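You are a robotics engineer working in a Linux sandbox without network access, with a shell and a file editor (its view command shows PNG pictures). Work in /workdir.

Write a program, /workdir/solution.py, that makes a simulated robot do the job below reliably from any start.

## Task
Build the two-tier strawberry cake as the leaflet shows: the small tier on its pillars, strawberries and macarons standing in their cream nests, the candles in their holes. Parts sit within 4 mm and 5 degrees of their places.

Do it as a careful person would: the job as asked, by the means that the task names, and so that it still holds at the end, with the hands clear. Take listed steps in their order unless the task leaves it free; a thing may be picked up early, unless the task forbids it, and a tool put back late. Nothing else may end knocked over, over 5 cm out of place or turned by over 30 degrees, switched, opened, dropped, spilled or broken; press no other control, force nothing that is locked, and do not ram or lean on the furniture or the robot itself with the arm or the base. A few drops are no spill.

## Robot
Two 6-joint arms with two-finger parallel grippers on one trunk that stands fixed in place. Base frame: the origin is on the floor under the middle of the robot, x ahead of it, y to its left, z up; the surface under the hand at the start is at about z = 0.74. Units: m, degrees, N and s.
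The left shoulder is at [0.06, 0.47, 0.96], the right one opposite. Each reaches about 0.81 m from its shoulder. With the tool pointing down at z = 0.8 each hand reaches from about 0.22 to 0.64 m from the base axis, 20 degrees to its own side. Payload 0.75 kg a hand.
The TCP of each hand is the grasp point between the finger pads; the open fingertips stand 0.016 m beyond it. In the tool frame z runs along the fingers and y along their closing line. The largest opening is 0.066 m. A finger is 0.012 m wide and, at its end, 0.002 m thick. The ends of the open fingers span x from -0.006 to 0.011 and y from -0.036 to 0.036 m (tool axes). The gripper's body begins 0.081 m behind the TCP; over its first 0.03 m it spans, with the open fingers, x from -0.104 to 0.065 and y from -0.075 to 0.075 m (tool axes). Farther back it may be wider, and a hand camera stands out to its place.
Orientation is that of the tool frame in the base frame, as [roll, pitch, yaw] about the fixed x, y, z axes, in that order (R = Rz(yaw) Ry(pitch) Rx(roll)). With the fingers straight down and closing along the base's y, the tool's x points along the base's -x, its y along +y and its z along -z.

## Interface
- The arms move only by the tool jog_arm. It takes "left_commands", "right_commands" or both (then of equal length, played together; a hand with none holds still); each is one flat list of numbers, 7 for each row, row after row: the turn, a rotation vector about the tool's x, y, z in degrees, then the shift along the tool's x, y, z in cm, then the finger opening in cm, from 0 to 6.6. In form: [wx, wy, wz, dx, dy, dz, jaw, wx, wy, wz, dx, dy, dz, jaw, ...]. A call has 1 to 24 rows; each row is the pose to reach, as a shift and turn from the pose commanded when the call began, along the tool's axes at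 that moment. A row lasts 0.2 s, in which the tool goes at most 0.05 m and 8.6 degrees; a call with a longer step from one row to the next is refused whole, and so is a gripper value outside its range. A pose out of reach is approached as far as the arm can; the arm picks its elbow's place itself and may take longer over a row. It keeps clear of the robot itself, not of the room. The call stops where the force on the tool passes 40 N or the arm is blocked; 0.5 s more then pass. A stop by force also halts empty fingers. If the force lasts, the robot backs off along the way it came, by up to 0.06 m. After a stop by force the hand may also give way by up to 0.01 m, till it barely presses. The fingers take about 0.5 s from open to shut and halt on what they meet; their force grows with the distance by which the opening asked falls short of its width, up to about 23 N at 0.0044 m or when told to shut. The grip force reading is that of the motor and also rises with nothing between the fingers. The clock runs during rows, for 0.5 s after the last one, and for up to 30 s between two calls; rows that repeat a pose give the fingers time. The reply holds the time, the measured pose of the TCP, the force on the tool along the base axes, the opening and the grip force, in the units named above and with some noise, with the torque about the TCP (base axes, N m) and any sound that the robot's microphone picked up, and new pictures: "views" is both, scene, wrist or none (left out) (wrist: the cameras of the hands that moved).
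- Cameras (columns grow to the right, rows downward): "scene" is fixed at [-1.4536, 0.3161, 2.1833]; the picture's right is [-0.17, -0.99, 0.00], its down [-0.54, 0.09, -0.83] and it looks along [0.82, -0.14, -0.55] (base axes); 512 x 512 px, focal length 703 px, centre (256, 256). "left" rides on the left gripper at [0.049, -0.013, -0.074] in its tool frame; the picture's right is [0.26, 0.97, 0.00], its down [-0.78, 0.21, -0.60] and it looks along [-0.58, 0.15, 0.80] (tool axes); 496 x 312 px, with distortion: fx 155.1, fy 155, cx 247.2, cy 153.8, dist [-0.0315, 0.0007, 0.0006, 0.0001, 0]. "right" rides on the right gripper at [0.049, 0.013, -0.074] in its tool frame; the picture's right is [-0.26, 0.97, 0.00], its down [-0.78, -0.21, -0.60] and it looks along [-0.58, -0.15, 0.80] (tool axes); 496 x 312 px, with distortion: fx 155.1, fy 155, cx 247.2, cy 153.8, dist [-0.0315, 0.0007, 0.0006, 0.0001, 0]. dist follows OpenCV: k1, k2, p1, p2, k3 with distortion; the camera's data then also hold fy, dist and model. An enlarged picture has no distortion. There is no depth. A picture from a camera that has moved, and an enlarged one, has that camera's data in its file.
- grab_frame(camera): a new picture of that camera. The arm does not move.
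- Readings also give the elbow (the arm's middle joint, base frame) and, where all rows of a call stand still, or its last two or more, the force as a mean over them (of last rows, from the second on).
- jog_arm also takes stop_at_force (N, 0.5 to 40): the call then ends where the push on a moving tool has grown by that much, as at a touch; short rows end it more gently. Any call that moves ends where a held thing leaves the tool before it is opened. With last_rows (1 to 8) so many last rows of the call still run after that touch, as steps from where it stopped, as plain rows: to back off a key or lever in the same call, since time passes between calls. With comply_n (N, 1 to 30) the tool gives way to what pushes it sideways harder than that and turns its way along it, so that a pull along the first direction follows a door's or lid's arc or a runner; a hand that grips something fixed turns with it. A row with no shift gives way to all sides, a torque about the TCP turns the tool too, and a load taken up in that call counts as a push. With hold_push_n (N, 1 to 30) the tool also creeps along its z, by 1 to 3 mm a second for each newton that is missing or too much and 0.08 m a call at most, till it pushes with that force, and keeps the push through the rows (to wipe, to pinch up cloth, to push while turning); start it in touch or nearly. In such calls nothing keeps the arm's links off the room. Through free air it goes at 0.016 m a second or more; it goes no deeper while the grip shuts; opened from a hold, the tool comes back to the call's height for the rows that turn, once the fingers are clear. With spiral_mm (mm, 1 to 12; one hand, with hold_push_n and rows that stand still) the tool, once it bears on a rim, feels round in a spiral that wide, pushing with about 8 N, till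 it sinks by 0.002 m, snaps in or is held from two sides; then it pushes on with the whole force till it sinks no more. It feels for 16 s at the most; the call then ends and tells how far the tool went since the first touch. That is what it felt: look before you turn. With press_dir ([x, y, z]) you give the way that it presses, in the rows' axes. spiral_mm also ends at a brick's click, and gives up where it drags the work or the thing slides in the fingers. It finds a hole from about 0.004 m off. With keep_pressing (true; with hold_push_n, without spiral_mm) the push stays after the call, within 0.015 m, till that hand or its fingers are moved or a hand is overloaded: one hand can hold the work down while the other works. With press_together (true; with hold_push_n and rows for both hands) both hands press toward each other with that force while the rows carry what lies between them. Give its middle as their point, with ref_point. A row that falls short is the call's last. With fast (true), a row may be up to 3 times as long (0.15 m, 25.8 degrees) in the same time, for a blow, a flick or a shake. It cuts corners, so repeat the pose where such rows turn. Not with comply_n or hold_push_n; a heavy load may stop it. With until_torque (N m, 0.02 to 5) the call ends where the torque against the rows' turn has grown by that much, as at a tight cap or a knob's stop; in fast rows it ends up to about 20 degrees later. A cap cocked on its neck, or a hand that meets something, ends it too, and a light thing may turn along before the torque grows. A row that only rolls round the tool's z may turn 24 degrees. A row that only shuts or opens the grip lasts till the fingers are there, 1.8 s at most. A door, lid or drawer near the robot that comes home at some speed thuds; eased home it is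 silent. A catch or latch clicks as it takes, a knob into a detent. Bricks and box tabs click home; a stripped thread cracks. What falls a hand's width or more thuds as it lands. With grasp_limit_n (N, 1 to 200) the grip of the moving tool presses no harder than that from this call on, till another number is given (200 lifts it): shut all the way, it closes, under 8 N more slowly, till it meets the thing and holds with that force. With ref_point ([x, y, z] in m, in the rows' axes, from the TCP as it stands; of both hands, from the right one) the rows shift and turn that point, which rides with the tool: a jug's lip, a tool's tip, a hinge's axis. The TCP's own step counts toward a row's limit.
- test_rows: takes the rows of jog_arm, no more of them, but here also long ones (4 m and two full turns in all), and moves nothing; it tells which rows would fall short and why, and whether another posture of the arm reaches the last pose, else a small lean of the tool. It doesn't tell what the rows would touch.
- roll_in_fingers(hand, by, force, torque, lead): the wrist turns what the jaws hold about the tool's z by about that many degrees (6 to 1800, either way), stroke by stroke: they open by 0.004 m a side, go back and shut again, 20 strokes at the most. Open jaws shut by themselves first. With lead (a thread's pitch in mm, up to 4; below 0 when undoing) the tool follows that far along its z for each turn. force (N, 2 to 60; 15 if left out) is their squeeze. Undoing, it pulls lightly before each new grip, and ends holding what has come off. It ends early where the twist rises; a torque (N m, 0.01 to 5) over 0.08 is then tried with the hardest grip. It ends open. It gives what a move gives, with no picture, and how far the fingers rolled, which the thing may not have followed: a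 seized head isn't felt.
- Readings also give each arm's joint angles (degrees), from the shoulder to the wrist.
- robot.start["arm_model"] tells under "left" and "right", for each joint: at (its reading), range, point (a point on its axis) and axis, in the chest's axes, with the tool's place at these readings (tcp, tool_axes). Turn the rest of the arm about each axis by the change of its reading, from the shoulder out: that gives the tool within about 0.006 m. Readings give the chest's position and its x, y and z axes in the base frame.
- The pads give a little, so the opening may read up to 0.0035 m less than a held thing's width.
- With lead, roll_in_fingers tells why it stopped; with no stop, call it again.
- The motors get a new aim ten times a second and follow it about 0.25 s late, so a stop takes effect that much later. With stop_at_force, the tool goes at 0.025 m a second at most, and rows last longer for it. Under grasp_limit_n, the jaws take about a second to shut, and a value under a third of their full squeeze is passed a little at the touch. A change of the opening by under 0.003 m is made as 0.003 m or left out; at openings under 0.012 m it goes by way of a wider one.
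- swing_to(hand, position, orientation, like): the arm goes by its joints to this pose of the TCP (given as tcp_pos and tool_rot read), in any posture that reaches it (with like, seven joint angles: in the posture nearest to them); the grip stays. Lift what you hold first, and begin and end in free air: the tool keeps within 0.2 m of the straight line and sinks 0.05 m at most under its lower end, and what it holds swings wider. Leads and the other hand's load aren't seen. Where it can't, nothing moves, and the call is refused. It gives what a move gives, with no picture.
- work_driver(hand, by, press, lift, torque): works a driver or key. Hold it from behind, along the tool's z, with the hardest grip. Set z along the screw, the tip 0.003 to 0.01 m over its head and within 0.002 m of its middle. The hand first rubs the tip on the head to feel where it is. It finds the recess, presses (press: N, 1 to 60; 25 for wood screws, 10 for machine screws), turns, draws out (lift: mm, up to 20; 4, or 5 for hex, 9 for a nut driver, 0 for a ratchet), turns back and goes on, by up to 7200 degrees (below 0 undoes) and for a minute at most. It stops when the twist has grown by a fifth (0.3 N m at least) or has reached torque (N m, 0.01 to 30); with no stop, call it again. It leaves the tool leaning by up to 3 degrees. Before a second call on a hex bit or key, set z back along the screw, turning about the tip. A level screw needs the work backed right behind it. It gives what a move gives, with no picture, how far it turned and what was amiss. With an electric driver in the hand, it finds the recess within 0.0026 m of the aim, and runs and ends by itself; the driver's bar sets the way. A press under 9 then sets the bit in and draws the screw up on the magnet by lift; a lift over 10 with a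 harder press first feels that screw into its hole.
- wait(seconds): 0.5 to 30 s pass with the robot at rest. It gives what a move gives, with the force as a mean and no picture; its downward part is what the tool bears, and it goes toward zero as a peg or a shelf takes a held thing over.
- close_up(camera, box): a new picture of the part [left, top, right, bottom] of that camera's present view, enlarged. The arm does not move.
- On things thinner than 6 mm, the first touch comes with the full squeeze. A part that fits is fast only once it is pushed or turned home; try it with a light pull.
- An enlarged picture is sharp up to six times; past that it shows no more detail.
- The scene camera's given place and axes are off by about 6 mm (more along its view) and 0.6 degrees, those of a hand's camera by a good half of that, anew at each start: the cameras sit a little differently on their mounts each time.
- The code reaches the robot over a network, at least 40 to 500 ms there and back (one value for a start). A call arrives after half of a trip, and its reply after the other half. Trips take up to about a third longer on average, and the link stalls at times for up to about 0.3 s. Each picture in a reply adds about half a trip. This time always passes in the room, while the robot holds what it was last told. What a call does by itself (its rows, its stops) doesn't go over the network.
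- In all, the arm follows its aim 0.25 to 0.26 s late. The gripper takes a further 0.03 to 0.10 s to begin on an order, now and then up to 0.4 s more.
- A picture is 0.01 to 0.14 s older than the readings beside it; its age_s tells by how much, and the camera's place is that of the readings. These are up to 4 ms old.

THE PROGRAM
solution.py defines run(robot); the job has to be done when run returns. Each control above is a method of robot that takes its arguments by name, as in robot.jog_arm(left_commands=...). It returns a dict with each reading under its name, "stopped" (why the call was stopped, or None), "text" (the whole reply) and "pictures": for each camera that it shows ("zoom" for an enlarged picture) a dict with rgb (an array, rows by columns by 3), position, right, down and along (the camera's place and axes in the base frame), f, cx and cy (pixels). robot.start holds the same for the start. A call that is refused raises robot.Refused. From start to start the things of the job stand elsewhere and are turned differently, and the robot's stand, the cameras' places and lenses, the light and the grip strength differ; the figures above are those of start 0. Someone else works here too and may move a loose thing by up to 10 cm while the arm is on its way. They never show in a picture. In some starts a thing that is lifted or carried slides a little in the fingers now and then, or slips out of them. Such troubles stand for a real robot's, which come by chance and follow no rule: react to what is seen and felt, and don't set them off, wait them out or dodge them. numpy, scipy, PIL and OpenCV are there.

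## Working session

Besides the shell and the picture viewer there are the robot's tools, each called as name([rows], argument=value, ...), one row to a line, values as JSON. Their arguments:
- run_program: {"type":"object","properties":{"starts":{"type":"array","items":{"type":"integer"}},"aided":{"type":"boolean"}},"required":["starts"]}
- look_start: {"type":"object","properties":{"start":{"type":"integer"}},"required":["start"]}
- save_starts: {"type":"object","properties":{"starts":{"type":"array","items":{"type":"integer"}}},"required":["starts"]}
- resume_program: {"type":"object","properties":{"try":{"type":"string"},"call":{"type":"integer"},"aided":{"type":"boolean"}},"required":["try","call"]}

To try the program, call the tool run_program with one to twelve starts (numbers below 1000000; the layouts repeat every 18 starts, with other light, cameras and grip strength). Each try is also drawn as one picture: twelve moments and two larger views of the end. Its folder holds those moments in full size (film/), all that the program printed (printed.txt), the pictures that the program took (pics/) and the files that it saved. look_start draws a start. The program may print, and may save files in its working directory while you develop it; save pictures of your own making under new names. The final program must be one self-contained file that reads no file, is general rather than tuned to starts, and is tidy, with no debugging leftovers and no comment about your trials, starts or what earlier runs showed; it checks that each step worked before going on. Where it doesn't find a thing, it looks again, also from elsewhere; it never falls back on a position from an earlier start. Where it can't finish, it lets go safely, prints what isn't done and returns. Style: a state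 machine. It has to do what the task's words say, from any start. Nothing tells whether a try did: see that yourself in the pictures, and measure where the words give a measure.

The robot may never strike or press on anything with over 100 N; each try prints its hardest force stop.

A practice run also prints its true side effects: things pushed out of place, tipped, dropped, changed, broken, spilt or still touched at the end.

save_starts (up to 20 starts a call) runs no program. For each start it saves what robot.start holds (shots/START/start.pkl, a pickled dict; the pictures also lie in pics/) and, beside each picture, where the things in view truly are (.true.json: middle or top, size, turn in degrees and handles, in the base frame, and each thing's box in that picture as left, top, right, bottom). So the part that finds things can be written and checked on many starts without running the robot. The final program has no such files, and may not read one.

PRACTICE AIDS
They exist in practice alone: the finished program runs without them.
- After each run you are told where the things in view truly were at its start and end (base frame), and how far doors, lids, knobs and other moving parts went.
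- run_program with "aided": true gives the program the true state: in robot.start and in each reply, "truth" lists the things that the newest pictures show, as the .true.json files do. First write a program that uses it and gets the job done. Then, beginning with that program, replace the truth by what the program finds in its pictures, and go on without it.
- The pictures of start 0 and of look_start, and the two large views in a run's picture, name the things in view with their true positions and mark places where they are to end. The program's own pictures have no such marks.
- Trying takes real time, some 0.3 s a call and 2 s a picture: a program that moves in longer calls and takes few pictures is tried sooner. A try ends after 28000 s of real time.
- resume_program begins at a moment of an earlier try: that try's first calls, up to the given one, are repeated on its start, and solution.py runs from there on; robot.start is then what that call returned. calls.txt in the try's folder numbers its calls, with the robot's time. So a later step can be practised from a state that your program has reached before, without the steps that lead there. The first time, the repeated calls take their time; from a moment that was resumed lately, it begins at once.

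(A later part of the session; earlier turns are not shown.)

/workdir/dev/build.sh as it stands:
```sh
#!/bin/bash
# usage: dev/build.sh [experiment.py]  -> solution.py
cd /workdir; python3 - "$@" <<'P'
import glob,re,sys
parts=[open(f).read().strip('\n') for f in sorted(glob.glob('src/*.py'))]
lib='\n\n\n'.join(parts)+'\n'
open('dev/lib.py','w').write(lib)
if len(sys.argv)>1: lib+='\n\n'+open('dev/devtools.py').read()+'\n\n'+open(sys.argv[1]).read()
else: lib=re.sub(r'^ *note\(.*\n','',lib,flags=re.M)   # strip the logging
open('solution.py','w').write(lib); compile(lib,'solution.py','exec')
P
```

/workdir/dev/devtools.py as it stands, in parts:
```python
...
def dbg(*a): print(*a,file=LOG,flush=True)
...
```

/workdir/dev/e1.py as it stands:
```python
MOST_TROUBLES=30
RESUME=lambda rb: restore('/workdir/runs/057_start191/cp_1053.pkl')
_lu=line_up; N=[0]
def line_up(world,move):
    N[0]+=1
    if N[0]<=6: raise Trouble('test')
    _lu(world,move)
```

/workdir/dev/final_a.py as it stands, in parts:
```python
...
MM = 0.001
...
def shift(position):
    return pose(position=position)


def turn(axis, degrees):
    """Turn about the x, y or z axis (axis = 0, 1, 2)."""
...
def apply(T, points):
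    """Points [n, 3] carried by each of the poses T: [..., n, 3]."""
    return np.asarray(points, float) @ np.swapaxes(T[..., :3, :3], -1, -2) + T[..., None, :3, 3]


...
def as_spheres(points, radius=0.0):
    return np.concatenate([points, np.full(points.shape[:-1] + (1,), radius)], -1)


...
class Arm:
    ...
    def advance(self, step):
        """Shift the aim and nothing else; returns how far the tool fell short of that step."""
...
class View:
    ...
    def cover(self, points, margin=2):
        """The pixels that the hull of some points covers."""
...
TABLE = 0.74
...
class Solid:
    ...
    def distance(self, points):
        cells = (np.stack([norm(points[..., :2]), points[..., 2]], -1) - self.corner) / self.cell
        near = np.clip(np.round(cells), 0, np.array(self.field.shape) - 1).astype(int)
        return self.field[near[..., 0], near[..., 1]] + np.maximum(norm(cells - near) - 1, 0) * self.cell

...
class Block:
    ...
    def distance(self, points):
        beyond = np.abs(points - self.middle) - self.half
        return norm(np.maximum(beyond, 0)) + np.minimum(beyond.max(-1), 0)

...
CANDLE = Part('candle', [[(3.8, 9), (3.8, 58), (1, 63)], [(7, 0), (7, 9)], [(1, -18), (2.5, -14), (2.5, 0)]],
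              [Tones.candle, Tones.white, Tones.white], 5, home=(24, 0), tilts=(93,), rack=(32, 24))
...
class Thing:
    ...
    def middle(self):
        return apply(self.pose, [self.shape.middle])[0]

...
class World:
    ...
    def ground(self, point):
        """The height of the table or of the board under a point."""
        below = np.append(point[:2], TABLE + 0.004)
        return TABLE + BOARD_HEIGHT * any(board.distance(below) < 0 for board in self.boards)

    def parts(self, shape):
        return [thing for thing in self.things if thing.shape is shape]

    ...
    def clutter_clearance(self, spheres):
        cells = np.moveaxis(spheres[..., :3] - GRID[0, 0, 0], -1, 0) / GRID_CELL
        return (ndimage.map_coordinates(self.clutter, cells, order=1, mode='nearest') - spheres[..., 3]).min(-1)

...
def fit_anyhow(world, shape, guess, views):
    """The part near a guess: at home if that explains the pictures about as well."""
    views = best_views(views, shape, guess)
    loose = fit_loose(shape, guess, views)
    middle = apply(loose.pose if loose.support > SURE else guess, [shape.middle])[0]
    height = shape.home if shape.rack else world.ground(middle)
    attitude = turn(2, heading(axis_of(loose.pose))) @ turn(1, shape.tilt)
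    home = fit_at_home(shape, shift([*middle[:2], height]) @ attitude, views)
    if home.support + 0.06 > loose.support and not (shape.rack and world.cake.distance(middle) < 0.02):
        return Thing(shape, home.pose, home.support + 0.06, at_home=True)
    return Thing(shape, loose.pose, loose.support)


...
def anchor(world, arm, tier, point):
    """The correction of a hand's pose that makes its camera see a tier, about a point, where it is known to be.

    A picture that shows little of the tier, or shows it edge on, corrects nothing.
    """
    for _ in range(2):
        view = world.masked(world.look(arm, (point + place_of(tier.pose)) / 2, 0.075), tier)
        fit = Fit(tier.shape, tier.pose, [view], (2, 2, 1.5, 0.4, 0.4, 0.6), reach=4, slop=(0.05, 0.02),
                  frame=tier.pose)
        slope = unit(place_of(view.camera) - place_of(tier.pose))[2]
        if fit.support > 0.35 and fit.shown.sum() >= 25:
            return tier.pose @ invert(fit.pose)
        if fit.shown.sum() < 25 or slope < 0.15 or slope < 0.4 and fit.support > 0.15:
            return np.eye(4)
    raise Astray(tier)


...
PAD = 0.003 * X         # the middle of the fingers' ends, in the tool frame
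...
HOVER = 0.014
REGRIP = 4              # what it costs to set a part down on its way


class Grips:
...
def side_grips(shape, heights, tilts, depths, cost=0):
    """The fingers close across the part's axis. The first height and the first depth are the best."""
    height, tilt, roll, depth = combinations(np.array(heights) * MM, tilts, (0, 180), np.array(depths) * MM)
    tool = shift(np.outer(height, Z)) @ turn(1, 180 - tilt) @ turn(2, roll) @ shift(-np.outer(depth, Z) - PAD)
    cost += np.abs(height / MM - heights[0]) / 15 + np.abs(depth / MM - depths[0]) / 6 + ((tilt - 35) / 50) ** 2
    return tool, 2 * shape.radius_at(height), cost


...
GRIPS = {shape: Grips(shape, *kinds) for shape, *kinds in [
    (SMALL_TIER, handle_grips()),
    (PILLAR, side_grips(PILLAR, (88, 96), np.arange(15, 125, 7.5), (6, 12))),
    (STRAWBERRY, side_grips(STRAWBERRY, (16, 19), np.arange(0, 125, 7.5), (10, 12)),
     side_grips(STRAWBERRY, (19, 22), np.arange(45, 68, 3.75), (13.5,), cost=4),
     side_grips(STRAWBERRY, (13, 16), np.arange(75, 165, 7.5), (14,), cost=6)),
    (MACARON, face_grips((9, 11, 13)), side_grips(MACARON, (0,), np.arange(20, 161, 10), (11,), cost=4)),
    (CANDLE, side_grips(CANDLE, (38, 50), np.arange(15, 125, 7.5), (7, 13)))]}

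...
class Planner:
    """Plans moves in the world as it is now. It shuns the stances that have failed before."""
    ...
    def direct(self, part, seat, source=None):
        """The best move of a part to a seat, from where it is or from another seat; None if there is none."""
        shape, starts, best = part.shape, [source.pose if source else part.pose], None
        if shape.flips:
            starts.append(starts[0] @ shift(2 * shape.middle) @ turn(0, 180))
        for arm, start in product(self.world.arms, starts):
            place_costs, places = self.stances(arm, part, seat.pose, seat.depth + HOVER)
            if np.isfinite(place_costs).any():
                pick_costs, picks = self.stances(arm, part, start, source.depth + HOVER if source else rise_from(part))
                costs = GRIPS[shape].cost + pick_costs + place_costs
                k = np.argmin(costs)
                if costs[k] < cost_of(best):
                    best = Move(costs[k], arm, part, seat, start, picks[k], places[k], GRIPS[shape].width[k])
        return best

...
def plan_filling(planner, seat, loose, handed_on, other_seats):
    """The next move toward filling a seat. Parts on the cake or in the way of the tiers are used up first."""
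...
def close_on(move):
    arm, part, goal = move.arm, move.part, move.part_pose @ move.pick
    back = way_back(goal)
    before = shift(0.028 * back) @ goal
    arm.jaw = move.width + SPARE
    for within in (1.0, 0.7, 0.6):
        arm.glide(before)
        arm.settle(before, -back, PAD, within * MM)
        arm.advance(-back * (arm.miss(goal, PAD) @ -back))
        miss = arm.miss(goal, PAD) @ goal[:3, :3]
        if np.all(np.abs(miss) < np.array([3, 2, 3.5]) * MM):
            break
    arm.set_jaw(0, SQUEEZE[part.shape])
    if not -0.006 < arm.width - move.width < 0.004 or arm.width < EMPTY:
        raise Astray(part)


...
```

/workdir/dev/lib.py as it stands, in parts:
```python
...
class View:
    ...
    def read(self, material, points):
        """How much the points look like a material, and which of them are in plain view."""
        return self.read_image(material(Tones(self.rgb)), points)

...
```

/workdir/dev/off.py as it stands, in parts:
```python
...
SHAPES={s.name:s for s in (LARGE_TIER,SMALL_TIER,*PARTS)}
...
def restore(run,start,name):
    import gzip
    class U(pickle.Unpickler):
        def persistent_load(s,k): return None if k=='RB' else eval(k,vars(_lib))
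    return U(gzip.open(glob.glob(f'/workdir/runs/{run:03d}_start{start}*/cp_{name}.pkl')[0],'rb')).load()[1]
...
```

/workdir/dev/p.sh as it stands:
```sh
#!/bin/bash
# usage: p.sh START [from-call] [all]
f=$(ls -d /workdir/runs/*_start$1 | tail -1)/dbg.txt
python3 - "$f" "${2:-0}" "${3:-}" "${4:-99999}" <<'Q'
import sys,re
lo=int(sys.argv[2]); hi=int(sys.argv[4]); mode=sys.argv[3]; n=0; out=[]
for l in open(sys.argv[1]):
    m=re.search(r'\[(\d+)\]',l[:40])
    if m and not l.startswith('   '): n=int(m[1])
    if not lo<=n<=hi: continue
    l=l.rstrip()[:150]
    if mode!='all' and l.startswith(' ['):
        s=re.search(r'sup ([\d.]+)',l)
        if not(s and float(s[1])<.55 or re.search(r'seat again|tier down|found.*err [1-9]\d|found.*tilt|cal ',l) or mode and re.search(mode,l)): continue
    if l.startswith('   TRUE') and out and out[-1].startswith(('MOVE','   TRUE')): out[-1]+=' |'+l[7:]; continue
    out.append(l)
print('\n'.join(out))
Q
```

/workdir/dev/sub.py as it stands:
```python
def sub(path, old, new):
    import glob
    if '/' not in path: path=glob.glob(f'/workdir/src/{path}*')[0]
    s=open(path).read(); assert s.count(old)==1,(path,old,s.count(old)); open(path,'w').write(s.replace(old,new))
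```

```bash
cd /workdir; python3 - <<'P'
import glob,re
for f in sorted(glob.glob('runs/05[3457]*/dbg.txt')):
    L=open(f).read().split('\n')
    for i,l in enumerate(L):
        m=re.match(r'MOVE \[(\d+)\] t\d+ strawberry (\w+) c([\d.]+) (\S+) -> (\S+) (.*)',l)
        if m and (float(m[3])>3.5 or int(m[4].strip('()').split(',')[2]) in range(750,758)):
            j=next((k for k in range(i+1,len(L)) if L[k].startswith(('MOVE','HAUL'))),len(L)); seg=L[i+1:j]
            w=[x.split('width')[1].split() for x in seg if ' width' in x]; t=[x.split('take')[1] for x in seg if ' take' in x]
            g=[re.sub(r'\s+',' ',x.split('] [')[-1]) for x in seg if ' grip ' in x]
            print(f[5:-8],m[1],'c'+m[3],m[4],m[6][5:],t[-1].replace('  ',' ') if t else '', '%.1f/%.1f'%(float(w[0][0])*1e3,float(w[0][1])*1e3) if w else '', g[0][:14] if g else '','DROP' if any('left the tool' in x for x in seg) else '')
P
```

```text
053_start15 346 c4.0 (695,246,760) 38/37   [-0.9 -0.6 1.2] 30.4/29.3 -0.5 -0.5 0.6  
053_start2 882 c1.3 (664,251,757) 46/44   [-0.  0.4 -1.4] 31.1/29.3 -1.1 -0.3 1. - 
053_start9 276 c4.9 (267,219,759) 45/45   [-0.2 -0.6 -0. ] 29.5/29.3  1.7 -0.3 1.3  
054_start11 781 c7.9 (465,78,754) 8/9 STAGE  [ 0.8 -0.8 0.5] 30.9/31.0  
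054_start11 805 c1.5 (298,161,754) 39/66   [-0.3 -0.1 -0. ] 30.6/29.3  0.2 0.2 1.7 - 
054_start13 330 c0.9 (679,218,757) 40/37   [0.6 0.8 1.1] 30.0/29.3 -1.2 0.1 1.4 - 
054_start13 433 c0.7 (583,426,756) 14/15   [ 0.5 -1.4 2.3] 30.0/29.3  0.2 0.9 2.1 - 
054_start14 848 c4.2 (548,222,755) 4/82   [ 0.2 -0.2 -1.4] 30.0/31.0 -0.1 0.2 0.6 - 
054_start19 361 c7.9 (444,85,754) 30/82   [1.9 1.2 0.8] 30.3/29.3 -0.7 0.8 3.3 - 
054_start19 443 c2.5 (363,-182,752) 48/67   [ 0.4 0.3 -0.2] 30.6/29.3  1.8 0. -0.3 0 
054_start24 752 c8.6 (402,137,754) 12/2 STAGE  [ 1.  0.8 -0. ] 31.7/31.0  
054_start24 776 c1.6 (300,239,754) 40/67   [-0.5 0.6 1. ] 30.7/29.3  0.2 -0.2 0.6  
054_start28 859 c4.2 (733,179,758) 53/51   [-0.4 -0.1 0.5] 30.8/29.3  0.5 -0.1 -1.5 
055_start30 301 c5.3 (536,167,759) 23/22   [-0.3 0.3 1.4] 29.9/29.3 -0.7 -0.5 1.2  
055_start30 333 c4.7 (429,54,835) 29/29   [ 0.5 0.6 -0.5] 30.6/29.3  0.2 -0.4 -0.1 
055_start30 377 c0.6 (706,361,757) 30/29   [0.9 0.6 0.2] 29.9/29.3 -0. -0.7 1.1 - 
055_start31 326 c0.9 (679,218,757) 39/37   [0.7 0.8 0.4] 30.2/29.3 -0.6 -0.3 1.9  
055_start31 419 c0.7 (583,426,757) 14/15   [ 1.2 -1.8 2.5] 30.0/29.3 -1.2 0.5 1.7 - 
055_start31 869 c7.1 (550,221,758) 5/59   [0. 1.6 1.1] 29.4/27.2  1. -0.2 0.1 - 
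055_start37 454 c7.8 (444,85,754) 12/17 STAGE  [0.1 1.1 0.3] 30.9/31.0  
055_start37 480 c2.1 (322,-5,753) 47/60   [0.1 0.4 0. ] 29.7/29.3 -2.3 -0.7 1.6  
055_start42 770 c8.6 (402,136,755) 12/12 STAGE  [ 0.2 0.2 -0.4] 31.2/31.0  
055_start42 799 c1.9 (298,239,754) 46/59   [ 0.1 -0.1 -0. ] 30.4/29.3 -0.9 -0.3 3. - 
055_start47 817 c8.6 (466,78,754) 7/9 STAGE  [-0.8 -0.2 1.3] 30.2/31.0  
055_start47 842 c1.8 (302,17,755) 48/59   [-0.4 0.7 -0. ] 30.2/29.3 -1.2 -0.3 3.6  
057_start181 950 c8.0 (443,85,754) 6/9 STAGE  [-1.1 0.5 -0. ] 31.2/31.0  DROP
057_start181 983 c3.8 (389,86,754) 35/74   [-1.4 -0.7 0.4] 30.4/31.0 -0.4 -0.3 1.1  
057_start190 900 c4.2 (733,179,758) 53/52   [-1.  0.2 -0.7] 30.6/29.3 -0.5 0.1 -0.9  
057_start191 840 c8.6 (466,78,754) 8/2 STAGE  [ 0.4 -0.7 0.3] 30.7/31.0  
057_start191 864 c1.7 (300,19,754) 30/74   [-0.4 -0.1 -0.5] 30.0/29.3 -0.2 0.5 2.9 0 
057_start192 309 c5.3 (535,166,758) 23/22   [-0. -0.3 -0.3] 30.3/29.3 -0.1 -0.4 1.7  
057_start192 340 c4.7 (428,54,834) 29/29   [ 1. -0.8 1.9] 30.1/29.3  0.3 -0.5 1. - 
057_start192 380 c0.6 (705,361,757) 31/29   [ 0.9 -0.8 0. ] 29.6/29.3 -0.2 -0.3 2.5  
057_start193 329 c0.9 (678,218,757) 39/37   [1. 0.5 1.5] 29.4/29.3 -2. -0.6 1.3 0 
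057_start193 449 c0.7 (583,425,756) 14/15   [ 0.5 -0.6 3.2] 30.2/29.3 -0.9 -0.7 1.4  
057_start193 911 c6.8 (550,220,757) 4/59   [0.5 1.5 2.9] 29.6/27.2 -0.8 -0.1 2.2  DROP
057_start194 792 c9.9 (547,221,752) 10/9 STAGE  [0.6 0.2 0.8] 31.3/31.0  
057_start194 817 c2.4 (304,118,754) 34/75   [-1.  0.4 -0.5] 30.6/31.0 -1.4 -0.1 1.7  
057_start195 294 c0.7 (614,-189,757) 22/22   [-0.9 -0.3 -0.8] 30.1/29.3 -0.2 -0.1 1.1  
```

```bash
cd /workdir/dev; cat > ed_tmp.py <<'P'
from sub import sub
sub('80', """        arm.advance(-back * (arm.miss(goal, PAD) @ -back))
        miss = arm.miss(goal, PAD) @ goal[:3, :3]
""", """        for _ in range(2):
            short = arm.miss(goal, PAD) @ -back
            if short > MM:
                arm.advance(-short * back)
        miss = arm.miss(goal, PAD) @ goal[:3, :3]
""")
sub('70', """REGRIP = 4              # what it costs to set a part down on its way
""", """REGRIP = 4              # what it costs to set a part down on its way
FRAIL = 4               # grips that cost this much may lose the part, so they had better stay away from the cake
""")
sub('70', "(13.5,), cost=4),", "(13.5,), cost=FRAIL),")
sub('70', "(14,), cost=6)),", "(14,), cost=FRAIL + 2)),")
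sub('70', "(11,), cost=4)),", "(11,), cost=FRAIL)),")
sub('70', """    (CANDLE, side_grips(CANDLE, (38, 50), np.arange(15, 125, 7.5), (7, 13)))]}""",
"""    (CANDLE, side_grips(CANDLE, (38, 50), np.arange(15, 125, 7.5), (7, 13)),
     side_grips(CANDLE, (26,), np.arange(60, 125, 7.5), (12, 13, 14), cost=3))]}""")
sub('70', """        shape, starts, best = part.shape, [source.pose if source else part.pose], None
""", """        shape, starts, best = part.shape, [source.pose if source else part.pose], None
        grip_costs = GRIPS[shape].cost * np.where(seat.tier and GRIPS[shape].cost >= FRAIL, 3, 1)
""")
sub('70', "costs = GRIPS[shape].cost + pick_costs + place_costs", "costs = grip_costs + pick_costs + place_costs")
sub('60', """    return Thing(shape, loose.pose, loose.support)
""", """    gap = apply(loose.pose, shape.skin)[:, 2].min() - world.ground(middle)
    return Thing(shape, shift(-gap * Z) @ loose.pose if -0.003 < gap < 0 else loose.pose, loose.support)
""")
P
python3 ed_tmp.py; rm ed_tmp.py; cd ..; dev/build.sh; cp dev/final_a.py solution.py; cd dev; cat > cover.py <<'P'
# can a dropped part be planned from random places?  usage: cover.py run start shape count
from off import *
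run,st,name,N=int(sys.argv[1]),sys.argv[2],sys.argv[3],int(sys.argv[4]); sh=SHAPES[name]; import re
L=open(glob.glob(f'/workdir/runs/{run:03d}_start{st}/dbg.txt')[0]).read()
cps=[m[1] for m in re.finditer(r'MOVE \[(\d+)\] t\d+ '+name,L)]; rng=np.random.default_rng(1); out=[]
for k in range(N):
    cp=cps[rng.integers(len(cps))]; b=restore(run,st,cp); w=b.world
    step=next(s for s in b.steps if not all(x.part for x in s)); free=[s for s in step if not s.part]
    loose=[p for p in w.parts(sh) if not p.seat]
    part=loose[0]; src=part.middle.copy(); w.things.remove(part)
    while True:
        p=src+(w.cake.middle-src)*rng.uniform(0,1.2)+rng.normal(0,.07,3); p[2]=TABLE
        T=shift(p)@turn(2,rng.uniform(0,360))@sh.rests[-1]
        sk=apply(T,sh.skin)
        if min(t.distance(sk).min() for t in w.things)>.001 and w.clutter_clearance(as_spheres(sk))>0 and .22<p[0]<.72: break
    part=Thing(sh,T); part.measured=True; w.things.append(part); t=time.time()
    pl=Planner(w); m=None
    for seat in free:
        m=plan_filling(pl,seat,[part],[],[o for o in free if o is not seat])
        if m: break
    near=min(w.things[3:-1],key=lambda t:t.distance(sk).min())
    out.append(f'({p[0]*1e3:.0f},{p[1]*1e3:.0f}) gap {near.distance(sk).min()*1e3:.0f} '+(f'c{m.cost:.0f}'+('' if m.seat.tier else 'S') if m else 'NONE '+getattr(near.shape,'name','rack/board')))
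print(name,' | '.join(out))
P
(timeout 550 python3 cover.py 57 191 candle 16; timeout 250 python3 cover.py 57 191 macaron 8) & (timeout 550 python3 cover.py 57 191 pillar 16); wait
```

```text
pillar (488,-399) gap 18 c6 | (341,191) gap 27 c7 | (691,-324) gap 14 NONE rack/board | (680,-282) gap 5 NONE rack/board | (701,-407) gap 18 NONE rack/board | (673,-30) gap 6 NONE large tier | (522,-453) gap 12 c23S | (718,-311) gap 8 NONE rack/board | (499,-288) gap 2 c8 | (576,-194) gap 2 NONE large tier | (468,-408) gap 36 c6 | (711,-354) gap 46 NONE rack/board | (396,-149) gap 18 c7 | (451,-237) gap 11 c11 | (459,-372) gap 31 c6 | (352,-47) gap 12 c7
candle (631,-177) gap 2 NONE rack/board | (465,-305) gap 18 c8 | (372,-165) gap 16 c12 | (354,-266) gap 101 c7 | (490,-253) gap 4 c7 | (468,-258) gap 16 c8 | (518,-371) gap 13 c20 | (468,-384) gap 49 c7 | (466,-314) gap 30 c7 | (315,-179) gap 40 c8 | (599,-500) gap 9 c10 | (443,-272) gap 36 c7 | (486,-321) gap 18 c7 | (515,-308) gap 6 NONE rack/board | (486,-267) gap 12 c7 | (666,-420) gap 3 NONE rack/board
macaron (559,106) gap 2 c21 | (624,106) gap 4 c22 | (598,81) gap 18 c15 | (568,78) gap 21 c15 | (559,76) gap 16 c15 | (523,75) gap 7 c15 | (400,74) gap 32 c20 | (362,83) gap 34 c15
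```

```bash
cd /workdir; dev/build.sh dev/e1.py; grep "MOVE.*pillar" runs/057_start194/dbg.txt
```

```text
MOVE [118] t213 pillar right c0.4 (590,-225,797) -> (559,41,815) tilt 44/45 
MOVE [156] t280 pillar right c0.3 (581,-276,796) -> (562,-19,815) tilt 37/37 
MOVE [193] t349 pillar right c0.1 (572,-326,796) -> (498,39,815) tilt 29/29 
MOVE [227] t409 pillar right c0.1 (562,-378,797) -> (501,-22,815) tilt 22/22 
```

resume_program(try="057_start191", call=1053, aided=true)

```text
start 191: the program ran to its end; ended at 2643 s after 150 calls; force stops 0; side effects: none; picture: runs/059_start191/film.png
truly, at the start (base frame, m): large cake tier middle [0.53, -0.061, 0.781], turned -90.0 degrees; small cake tier middle [0.373, -0.321, 0.774], turned 73.0 degrees; cake pillar middle [0.602, -0.249, 0.798], turned -78.0 degrees; cake pillar middle [0.613, -0.3, 0.798], turned -78.0 degrees; cake pillar middle [0.623, -0.351, 0.798], turned -78.0 degrees; cake pillar middle [0.634, -0.402, 0.798], turned -78.0 degrees; birthday candle middle [0.548, -0.246, 0.788], turned -78.0 degrees; birthday candle middle [0.558, -0.291, 0.788], turned -78.0 degrees; birthday candle middle [0.567, -0.336, 0.788], turned -78.0 degrees; birthday candle middle [0.576, -0.381, 0.788], turned -78.0 degrees; hulled strawberry middle [0.319, 0.036, 0.759], turned 71.0 degrees; hulled strawberry middle [0.698, 0.211, 0.759], turned -111.0 degrees; hulled strawberry middle [0.325, -0.088, 0.759], turned -177.0 degrees; hulled strawberry middle [0.472, 0.076, 0.754], turned -7.0 degrees; hulled strawberry middle [0.399, 0.405, 0.759], turned -145.0 degrees; pistachio macaron middle [0.612, 0.307, 0.764], turned -14.0 degrees
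truly, at the end (base frame, m): large cake tier middle [0.503, -0.078, 0.781], turned -92.0 degrees; small cake tier middle [0.503, -0.078, 0.892], turned -92.0 degrees; cake pillar middle [0.474, -0.047, 0.818], turned -49.0 degrees; cake pillar middle [0.472, -0.107, 0.818], turned -59.0 degrees; birthday candle middle [0.517, -0.039, 0.942], turned -36.0 degrees; birthday candle middle [0.545, -0.079, 0.942], turned -68.0 degrees; birthday candle middle [0.47, -0.053, 0.942], turned -60.0 degrees; birthday candle middle [0.515, -0.119, 0.942], turned -52.0 degrees; birthday candle middle [0.468, -0.102, 0.942], turned -83.0 degrees; hulled strawberry middle [0.441, -0.136, 0.835], turned 42.0 degrees; hulled strawberry middle [0.444, -0.016, 0.835], turned -126.0 degrees; hulled strawberry middle [0.561, -0.14, 0.835], turned 165.0 degrees; hulled strawberry middle [0.502, -0.077, 0.939], turned 74.0 degrees; hulled strawberry middle [0.565, -0.02, 0.835], turned 3.0 degrees; pistachio macaron middle [0.5, -0.166, 0.834], turned 178.0 degrees; pistachio macaron middle [0.592, -0.08, 0.834], turned 89.0 degrees
insert: test
insert: test
insert: test
insert: test
insert: test
insert: test
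The cake is built.
```

```bash
cd /workdir; cp dev/final_a.py solution.py; dev/p.sh 191 1080 'found|grip|take|width|line' | grep -v "^>recover" | cut -c1-150 | head -40
```

```text
TROUBLE [1080] insert test ['insert', 'line_up']
>abandon [1081] t2388
>search [1087] t2407
 [1103] found candle (280,-175,746) tilt 93 err 5
>examine [1103] t2444
 [1110] found candle (279,-175,746) tilt 93 err 6
MOVE [1110] t2476 candle right c8.7 (279,-175,746) -> (463,-100,919) tilt 33/59
 [1115] take [ 0.6 -0.2  0.3]
 [1116] width 0.0065 0.0076
 [1124] grip sup 0.96 [47 93] [44 90] [ 0.2 -0.3  0.1 -0.2  0.3  0.5]
 [1124] line [  0.1  -1.  -48.5] 0.8196
 [1130] grip sup 0.93 [48 87] [42 84] [-0.4 -0.   0.4  0.   0.5 -0.1]
 [1130] line [  1.    0.  -26.8] 0.2799
 [1136] grip sup 0.94 [48 88] [45 83] [-0.1 -0.1  0.3 -0.2  0.2  0.1]
 [1136] line [  0.1  -0.  -26.7] 0.2296
   TRUE [-0.5 -0.2  0.4] 0
>inspect [1146] t2552
 [1167] anchor right sup 0.48 [56] [27] [-1.5 -0.5  0.2 -0.2  0.5  0.2]
 [1181] seat again sup 0.87 [35 33 38] [34 27 31] [-0.1  0.3 -0.5 -0.2  1.4  0.2]
 [1190] seat again sup 0.88 [49 47 48] [41 42 43] [-0.4  0.8  0.2 -1.6  0.7 -1.2]
 [1202] seat again sup 0.94 [59 74 45] [58 66 44] [ 0.1 -0.5 -0.2 -0.3 -0.8 -0.3]
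>finish [1202] t2637
   TRUE [-0.  0. -2.] 0 0.0 | [ 86.1 -90.   -0. ] 90 | [-0.1 -0.  -0. ] 90 | [ 1.   0.9 -0. ] 90 | [ 85.  -90.9  -0. ] 90 | [-0.7 -0.6  1. ] 0 | [-0.5
real 277 cpu 54 sim 2643.0 {'jog_arm': array([ 91. , 195.6]), 'close_up': array([59. , 27.5])}
```

```bash
cd /workdir; sed -e "s#057_start191/cp_1053#057_start194/cp_227#" dev/e1.py > dev/e2.py; echo "STOP=lambda b: all(s.part for s in b.steps[0])" >> dev/e2.py; dev/build.sh dev/e2.py
```

```text
(no output)
```

resume_program(try="057_start194", call=227, aided=true)

```text
start 194: the program ran to its end; ended at 773 s after 155 calls; force stops 0; side effects: none; picture: runs/060_start194/film.png
truly, at the start (base frame, m): large cake tier middle [0.534, 0.007, 0.781], turned -88.0 degrees; small cake tier middle [0.348, -0.299, 0.774], turned 98.0 degrees; cake pillar middle [0.593, -0.228, 0.798], turned -101.0 degrees; cake pillar middle [0.583, -0.279, 0.798], turned -101.0 degrees; cake pillar middle [0.573, -0.33, 0.798], turned -101.0 degrees; cake pillar middle [0.563, -0.381, 0.798], turned -101.0 degrees; birthday candle middle [0.544, -0.204, 0.788], turned -101.0 degrees; birthday candle middle [0.536, -0.249, 0.788], turned -101.0 degrees; birthday candle middle [0.527, -0.295, 0.788], turned -101.0 degrees; birthday candle middle [0.518, -0.34, 0.788], turned -101.0 degrees; birthday candle middle [0.51, -0.385, 0.788], turned -101.0 degrees; hulled strawberry middle [0.444, 0.443, 0.759], turned -146.0 degrees; hulled strawberry middle [0.349, 0.107, 0.759], turned 157.0 degrees; hulled strawberry middle [0.654, 0.195, 0.759], turned 21.0 degrees; hulled strawberry middle [0.553, 0.22, 0.757], turned 88.0 degrees; hulled strawberry middle [0.307, 0.183, 0.759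], turned -57.0 degrees
truly, at the end (base frame, m): large cake tier middle [0.534, 0.006, 0.781], turned -88.0 degrees; small cake tier middle [0.348, -0.299, 0.774], turned 98.0 degrees; cake pillar middle [0.563, 0.038, 0.818], turned 4.0 degrees; cake pillar middle [0.565, -0.023, 0.818], turned -54.0 degrees; cake pillar middle [0.504, -0.024, 0.818], turned -57.0 degrees; cake pillar middle [0.502, 0.036, 0.818], turned 85.0 degrees; birthday candle middle [0.544, -0.204, 0.788], turned -101.0 degrees; birthday candle middle [0.536, -0.25, 0.788], turned -101.0 degrees; birthday candle middle [0.527, -0.295, 0.788], turned -101.0 degrees; birthday candle middle [0.518, -0.34, 0.788], turned -101.0 degrees; birthday candle middle [0.51, -0.385, 0.788], turned -101.0 degrees; hulled strawberry middle [0.444, 0.443, 0.759], turned -146.0 degrees; hulled strawberry middle [0.349, 0.107, 0.759], turned 157.0 degrees; hulled strawberry middle [0.654, 0.195, 0.759], turned 21.0 degrees; hulled strawberry middle [0.553, 0.22, 0.757], turned 88.0 degrees; hulled strawberry middle [0.307, 0.183, 0.759], turned -57.0 degrees
insert: test
insert: test
insert: test
insert: test
insert: test
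insert: test
```

```bash
cd /workdir; cp dev/final_a.py solution.py; dev/p.sh 194 240 'found|grip|take|width|line|seat' | grep -v "^>recover" | cut -c1-150 | head -40
```

```text
TROUBLE [240] insert test ['insert', 'line_up']
TROUBLE [242] insert test ['insert', 'line_up']
TROUBLE [244] insert test ['insert', 'line_up']
TROUBLE [246] insert test ['insert', 'line_up']
TROUBLE [248] insert test ['insert', 'line_up']
>abandon [249] t464
>search [255] t483
 [266] found pillar (293,-183,747) tilt 90 err 18
>examine [266] t506
 [272] found pillar (295,-184,747) tilt 90 err 15
MOVE [272] t542 pillar right c20.0 (295,-184,747) -> (300,0,740) tilt 0/0 STAGE
 [278] take [ 0.3  0.1 -0.2]
 [279] width 0.0133 0.014
MOVE [286] t599 pillar left c4.0 (498,39,817) -> (501,-22,815) tilt 29/29
 [295] take [-0.9 -0.2  0.5]
 [296] width 0.0133 0.014
 [304] grip sup 0.84 [ 79 105] [75 80] [ 0.3 -0.6 -2.1 -0.3 -2.3 -0. ]
 [304] line [ -1.7   2.1 -81.5] 2.3995
 [312] grip sup 0.82 [ 81 103] [80 71] [-1.4  0.1  1.3  0.3  1.3 -0. ]
 [312] line [  1.1   0.1 -55.9] 1.39
 [317] grip sup 0.80 [ 81 103] [76 71] [-0.   0.   0.1  0.1 -0.   0. ]
 [317] line [  0.2  -0.6 -58.3] 0.1367
 [329] seat sup 0.85 [58 69] [54 54] [ 0.1 -0.1 -1.5  0.3  0.3  0.2]
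   TRUE [-1.   0.6 -0. ] 0
>examine [329] t684
 [338] found pillar (308,4,748) tilt 89 err 4
MOVE [338] t704 pillar left c5.8 (308,4,748) -> (498,39,815) tilt 7/82
 [343] take [ 0.2 -1.3  0.2]
 [344] width 0.0133 0.014
 [350] anchor left sup 0.00 [0] [0] [0. 0. 0. 0. 0. 0.]
 [352] grip sup 0.83 [ 19 126] [ 15 106] [ 0.  -0.7  0.3  1.  -1.6  0.4]
 [352] line [  2.2   1.  -81.6] 1.6164
 [356] anchor left sup 0.00 [0] [0] [0. 0. 0. 0. 0. 0.]
 [358] grip sup 0.78 [ 19 123] [15 96] [ 0.1 -0.2 -0.  -0.1 -0.  -0.8]
 [358] line [  0.6   1.9 -58. ] 0.8297
 [363] anchor left sup 0.00 [1] [0] [0. 0. 0. 0. 0. 0.]
 [365] grip sup 0.80 [ 20 122] [17 97] [-0.1 -0.1 -0.  -0.1 -0.  -0.2]
 [365] line [  0.9   1.5 -58.1] 0.1221
 [368] anchor left sup 0.00 [0] [0] [0. 0. 0. 0. 0. 0.]
 [370] grip sup 0.80 [ 19 122] [17 96] [-0.1  0.   0.2  0.  -0.1  0.3]
```

```bash
cd /workdir; dev/build.sh; cp solution.py dev/final_b.py; awk 'length>120' solution.py | wc -l; grep -nE "note\(|truth|open\(|pickle|sleep" solution.py; grep -n "def recover_held" -A44 solution.py | cut -d- -f2- | cut -c1-125
```

```text
0
2704:    def recover_held(self):
        """Try the same seat again, then set the part down elsewhere. If it has dropped, it will be sought."""
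        world, move = self.world, self.move
        arm, part = move.arm, move.part
        arm.set_jaw(0)
        part.pose = arm.tool @ arm.grip
        if arm.width < EMPTY:
            print(f'a {part.shape.name} has dropped')
            arm.held, self.move, self.inspected = None, None, False
            self.lose(part)
            back_off(world, arm)
            return self.choose
        move.width = arm.width
        setbacks = self.count(move)
        move.seat.setbacks += 1
        if setbacks > 8:
            return self.finish
        raise_clear(world, arm)
        if setbacks > 5:
            return self.abandon
        if setbacks > 2:
            world.failures.append(move.seat.pose @ move.place)
        diverted = setbacks > 2 and divert(world, move)
        if not diverted and placing(world, arm, move.seat, arm.tool)[1] == np.inf:
            arm.grip = move.grip                # a measurement that rules the seat out is repeated from another side
        return self.locate if self.doubts else self.carry

    def abandon(self):
        """Put the held part on the table anyhow, to take it anew."""
        arm, part = self.move.arm, self.move.part
        put_down(self.world, arm)
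        self.move = None
        self.lose(part)
        return self.choose

    def finish(self):
        """Let go of everything, take the hands clear and tell what is left undone."""
        for arm in self.world.arms:
            for action in (put_down, back_off, lambda world, arm: world.travel(arm, PARK)):
                try:
                    action(self.world, arm)
                except self.mishaps as trouble:
                    print(f'finish: {trouble}')
        empty = Counter(seat.shape.name for seat in self.world.seats if not seat.part)
        undone = [f'{count} x {name}' for name, count in empty.items()] if self.steps else ['the whole cake']
```

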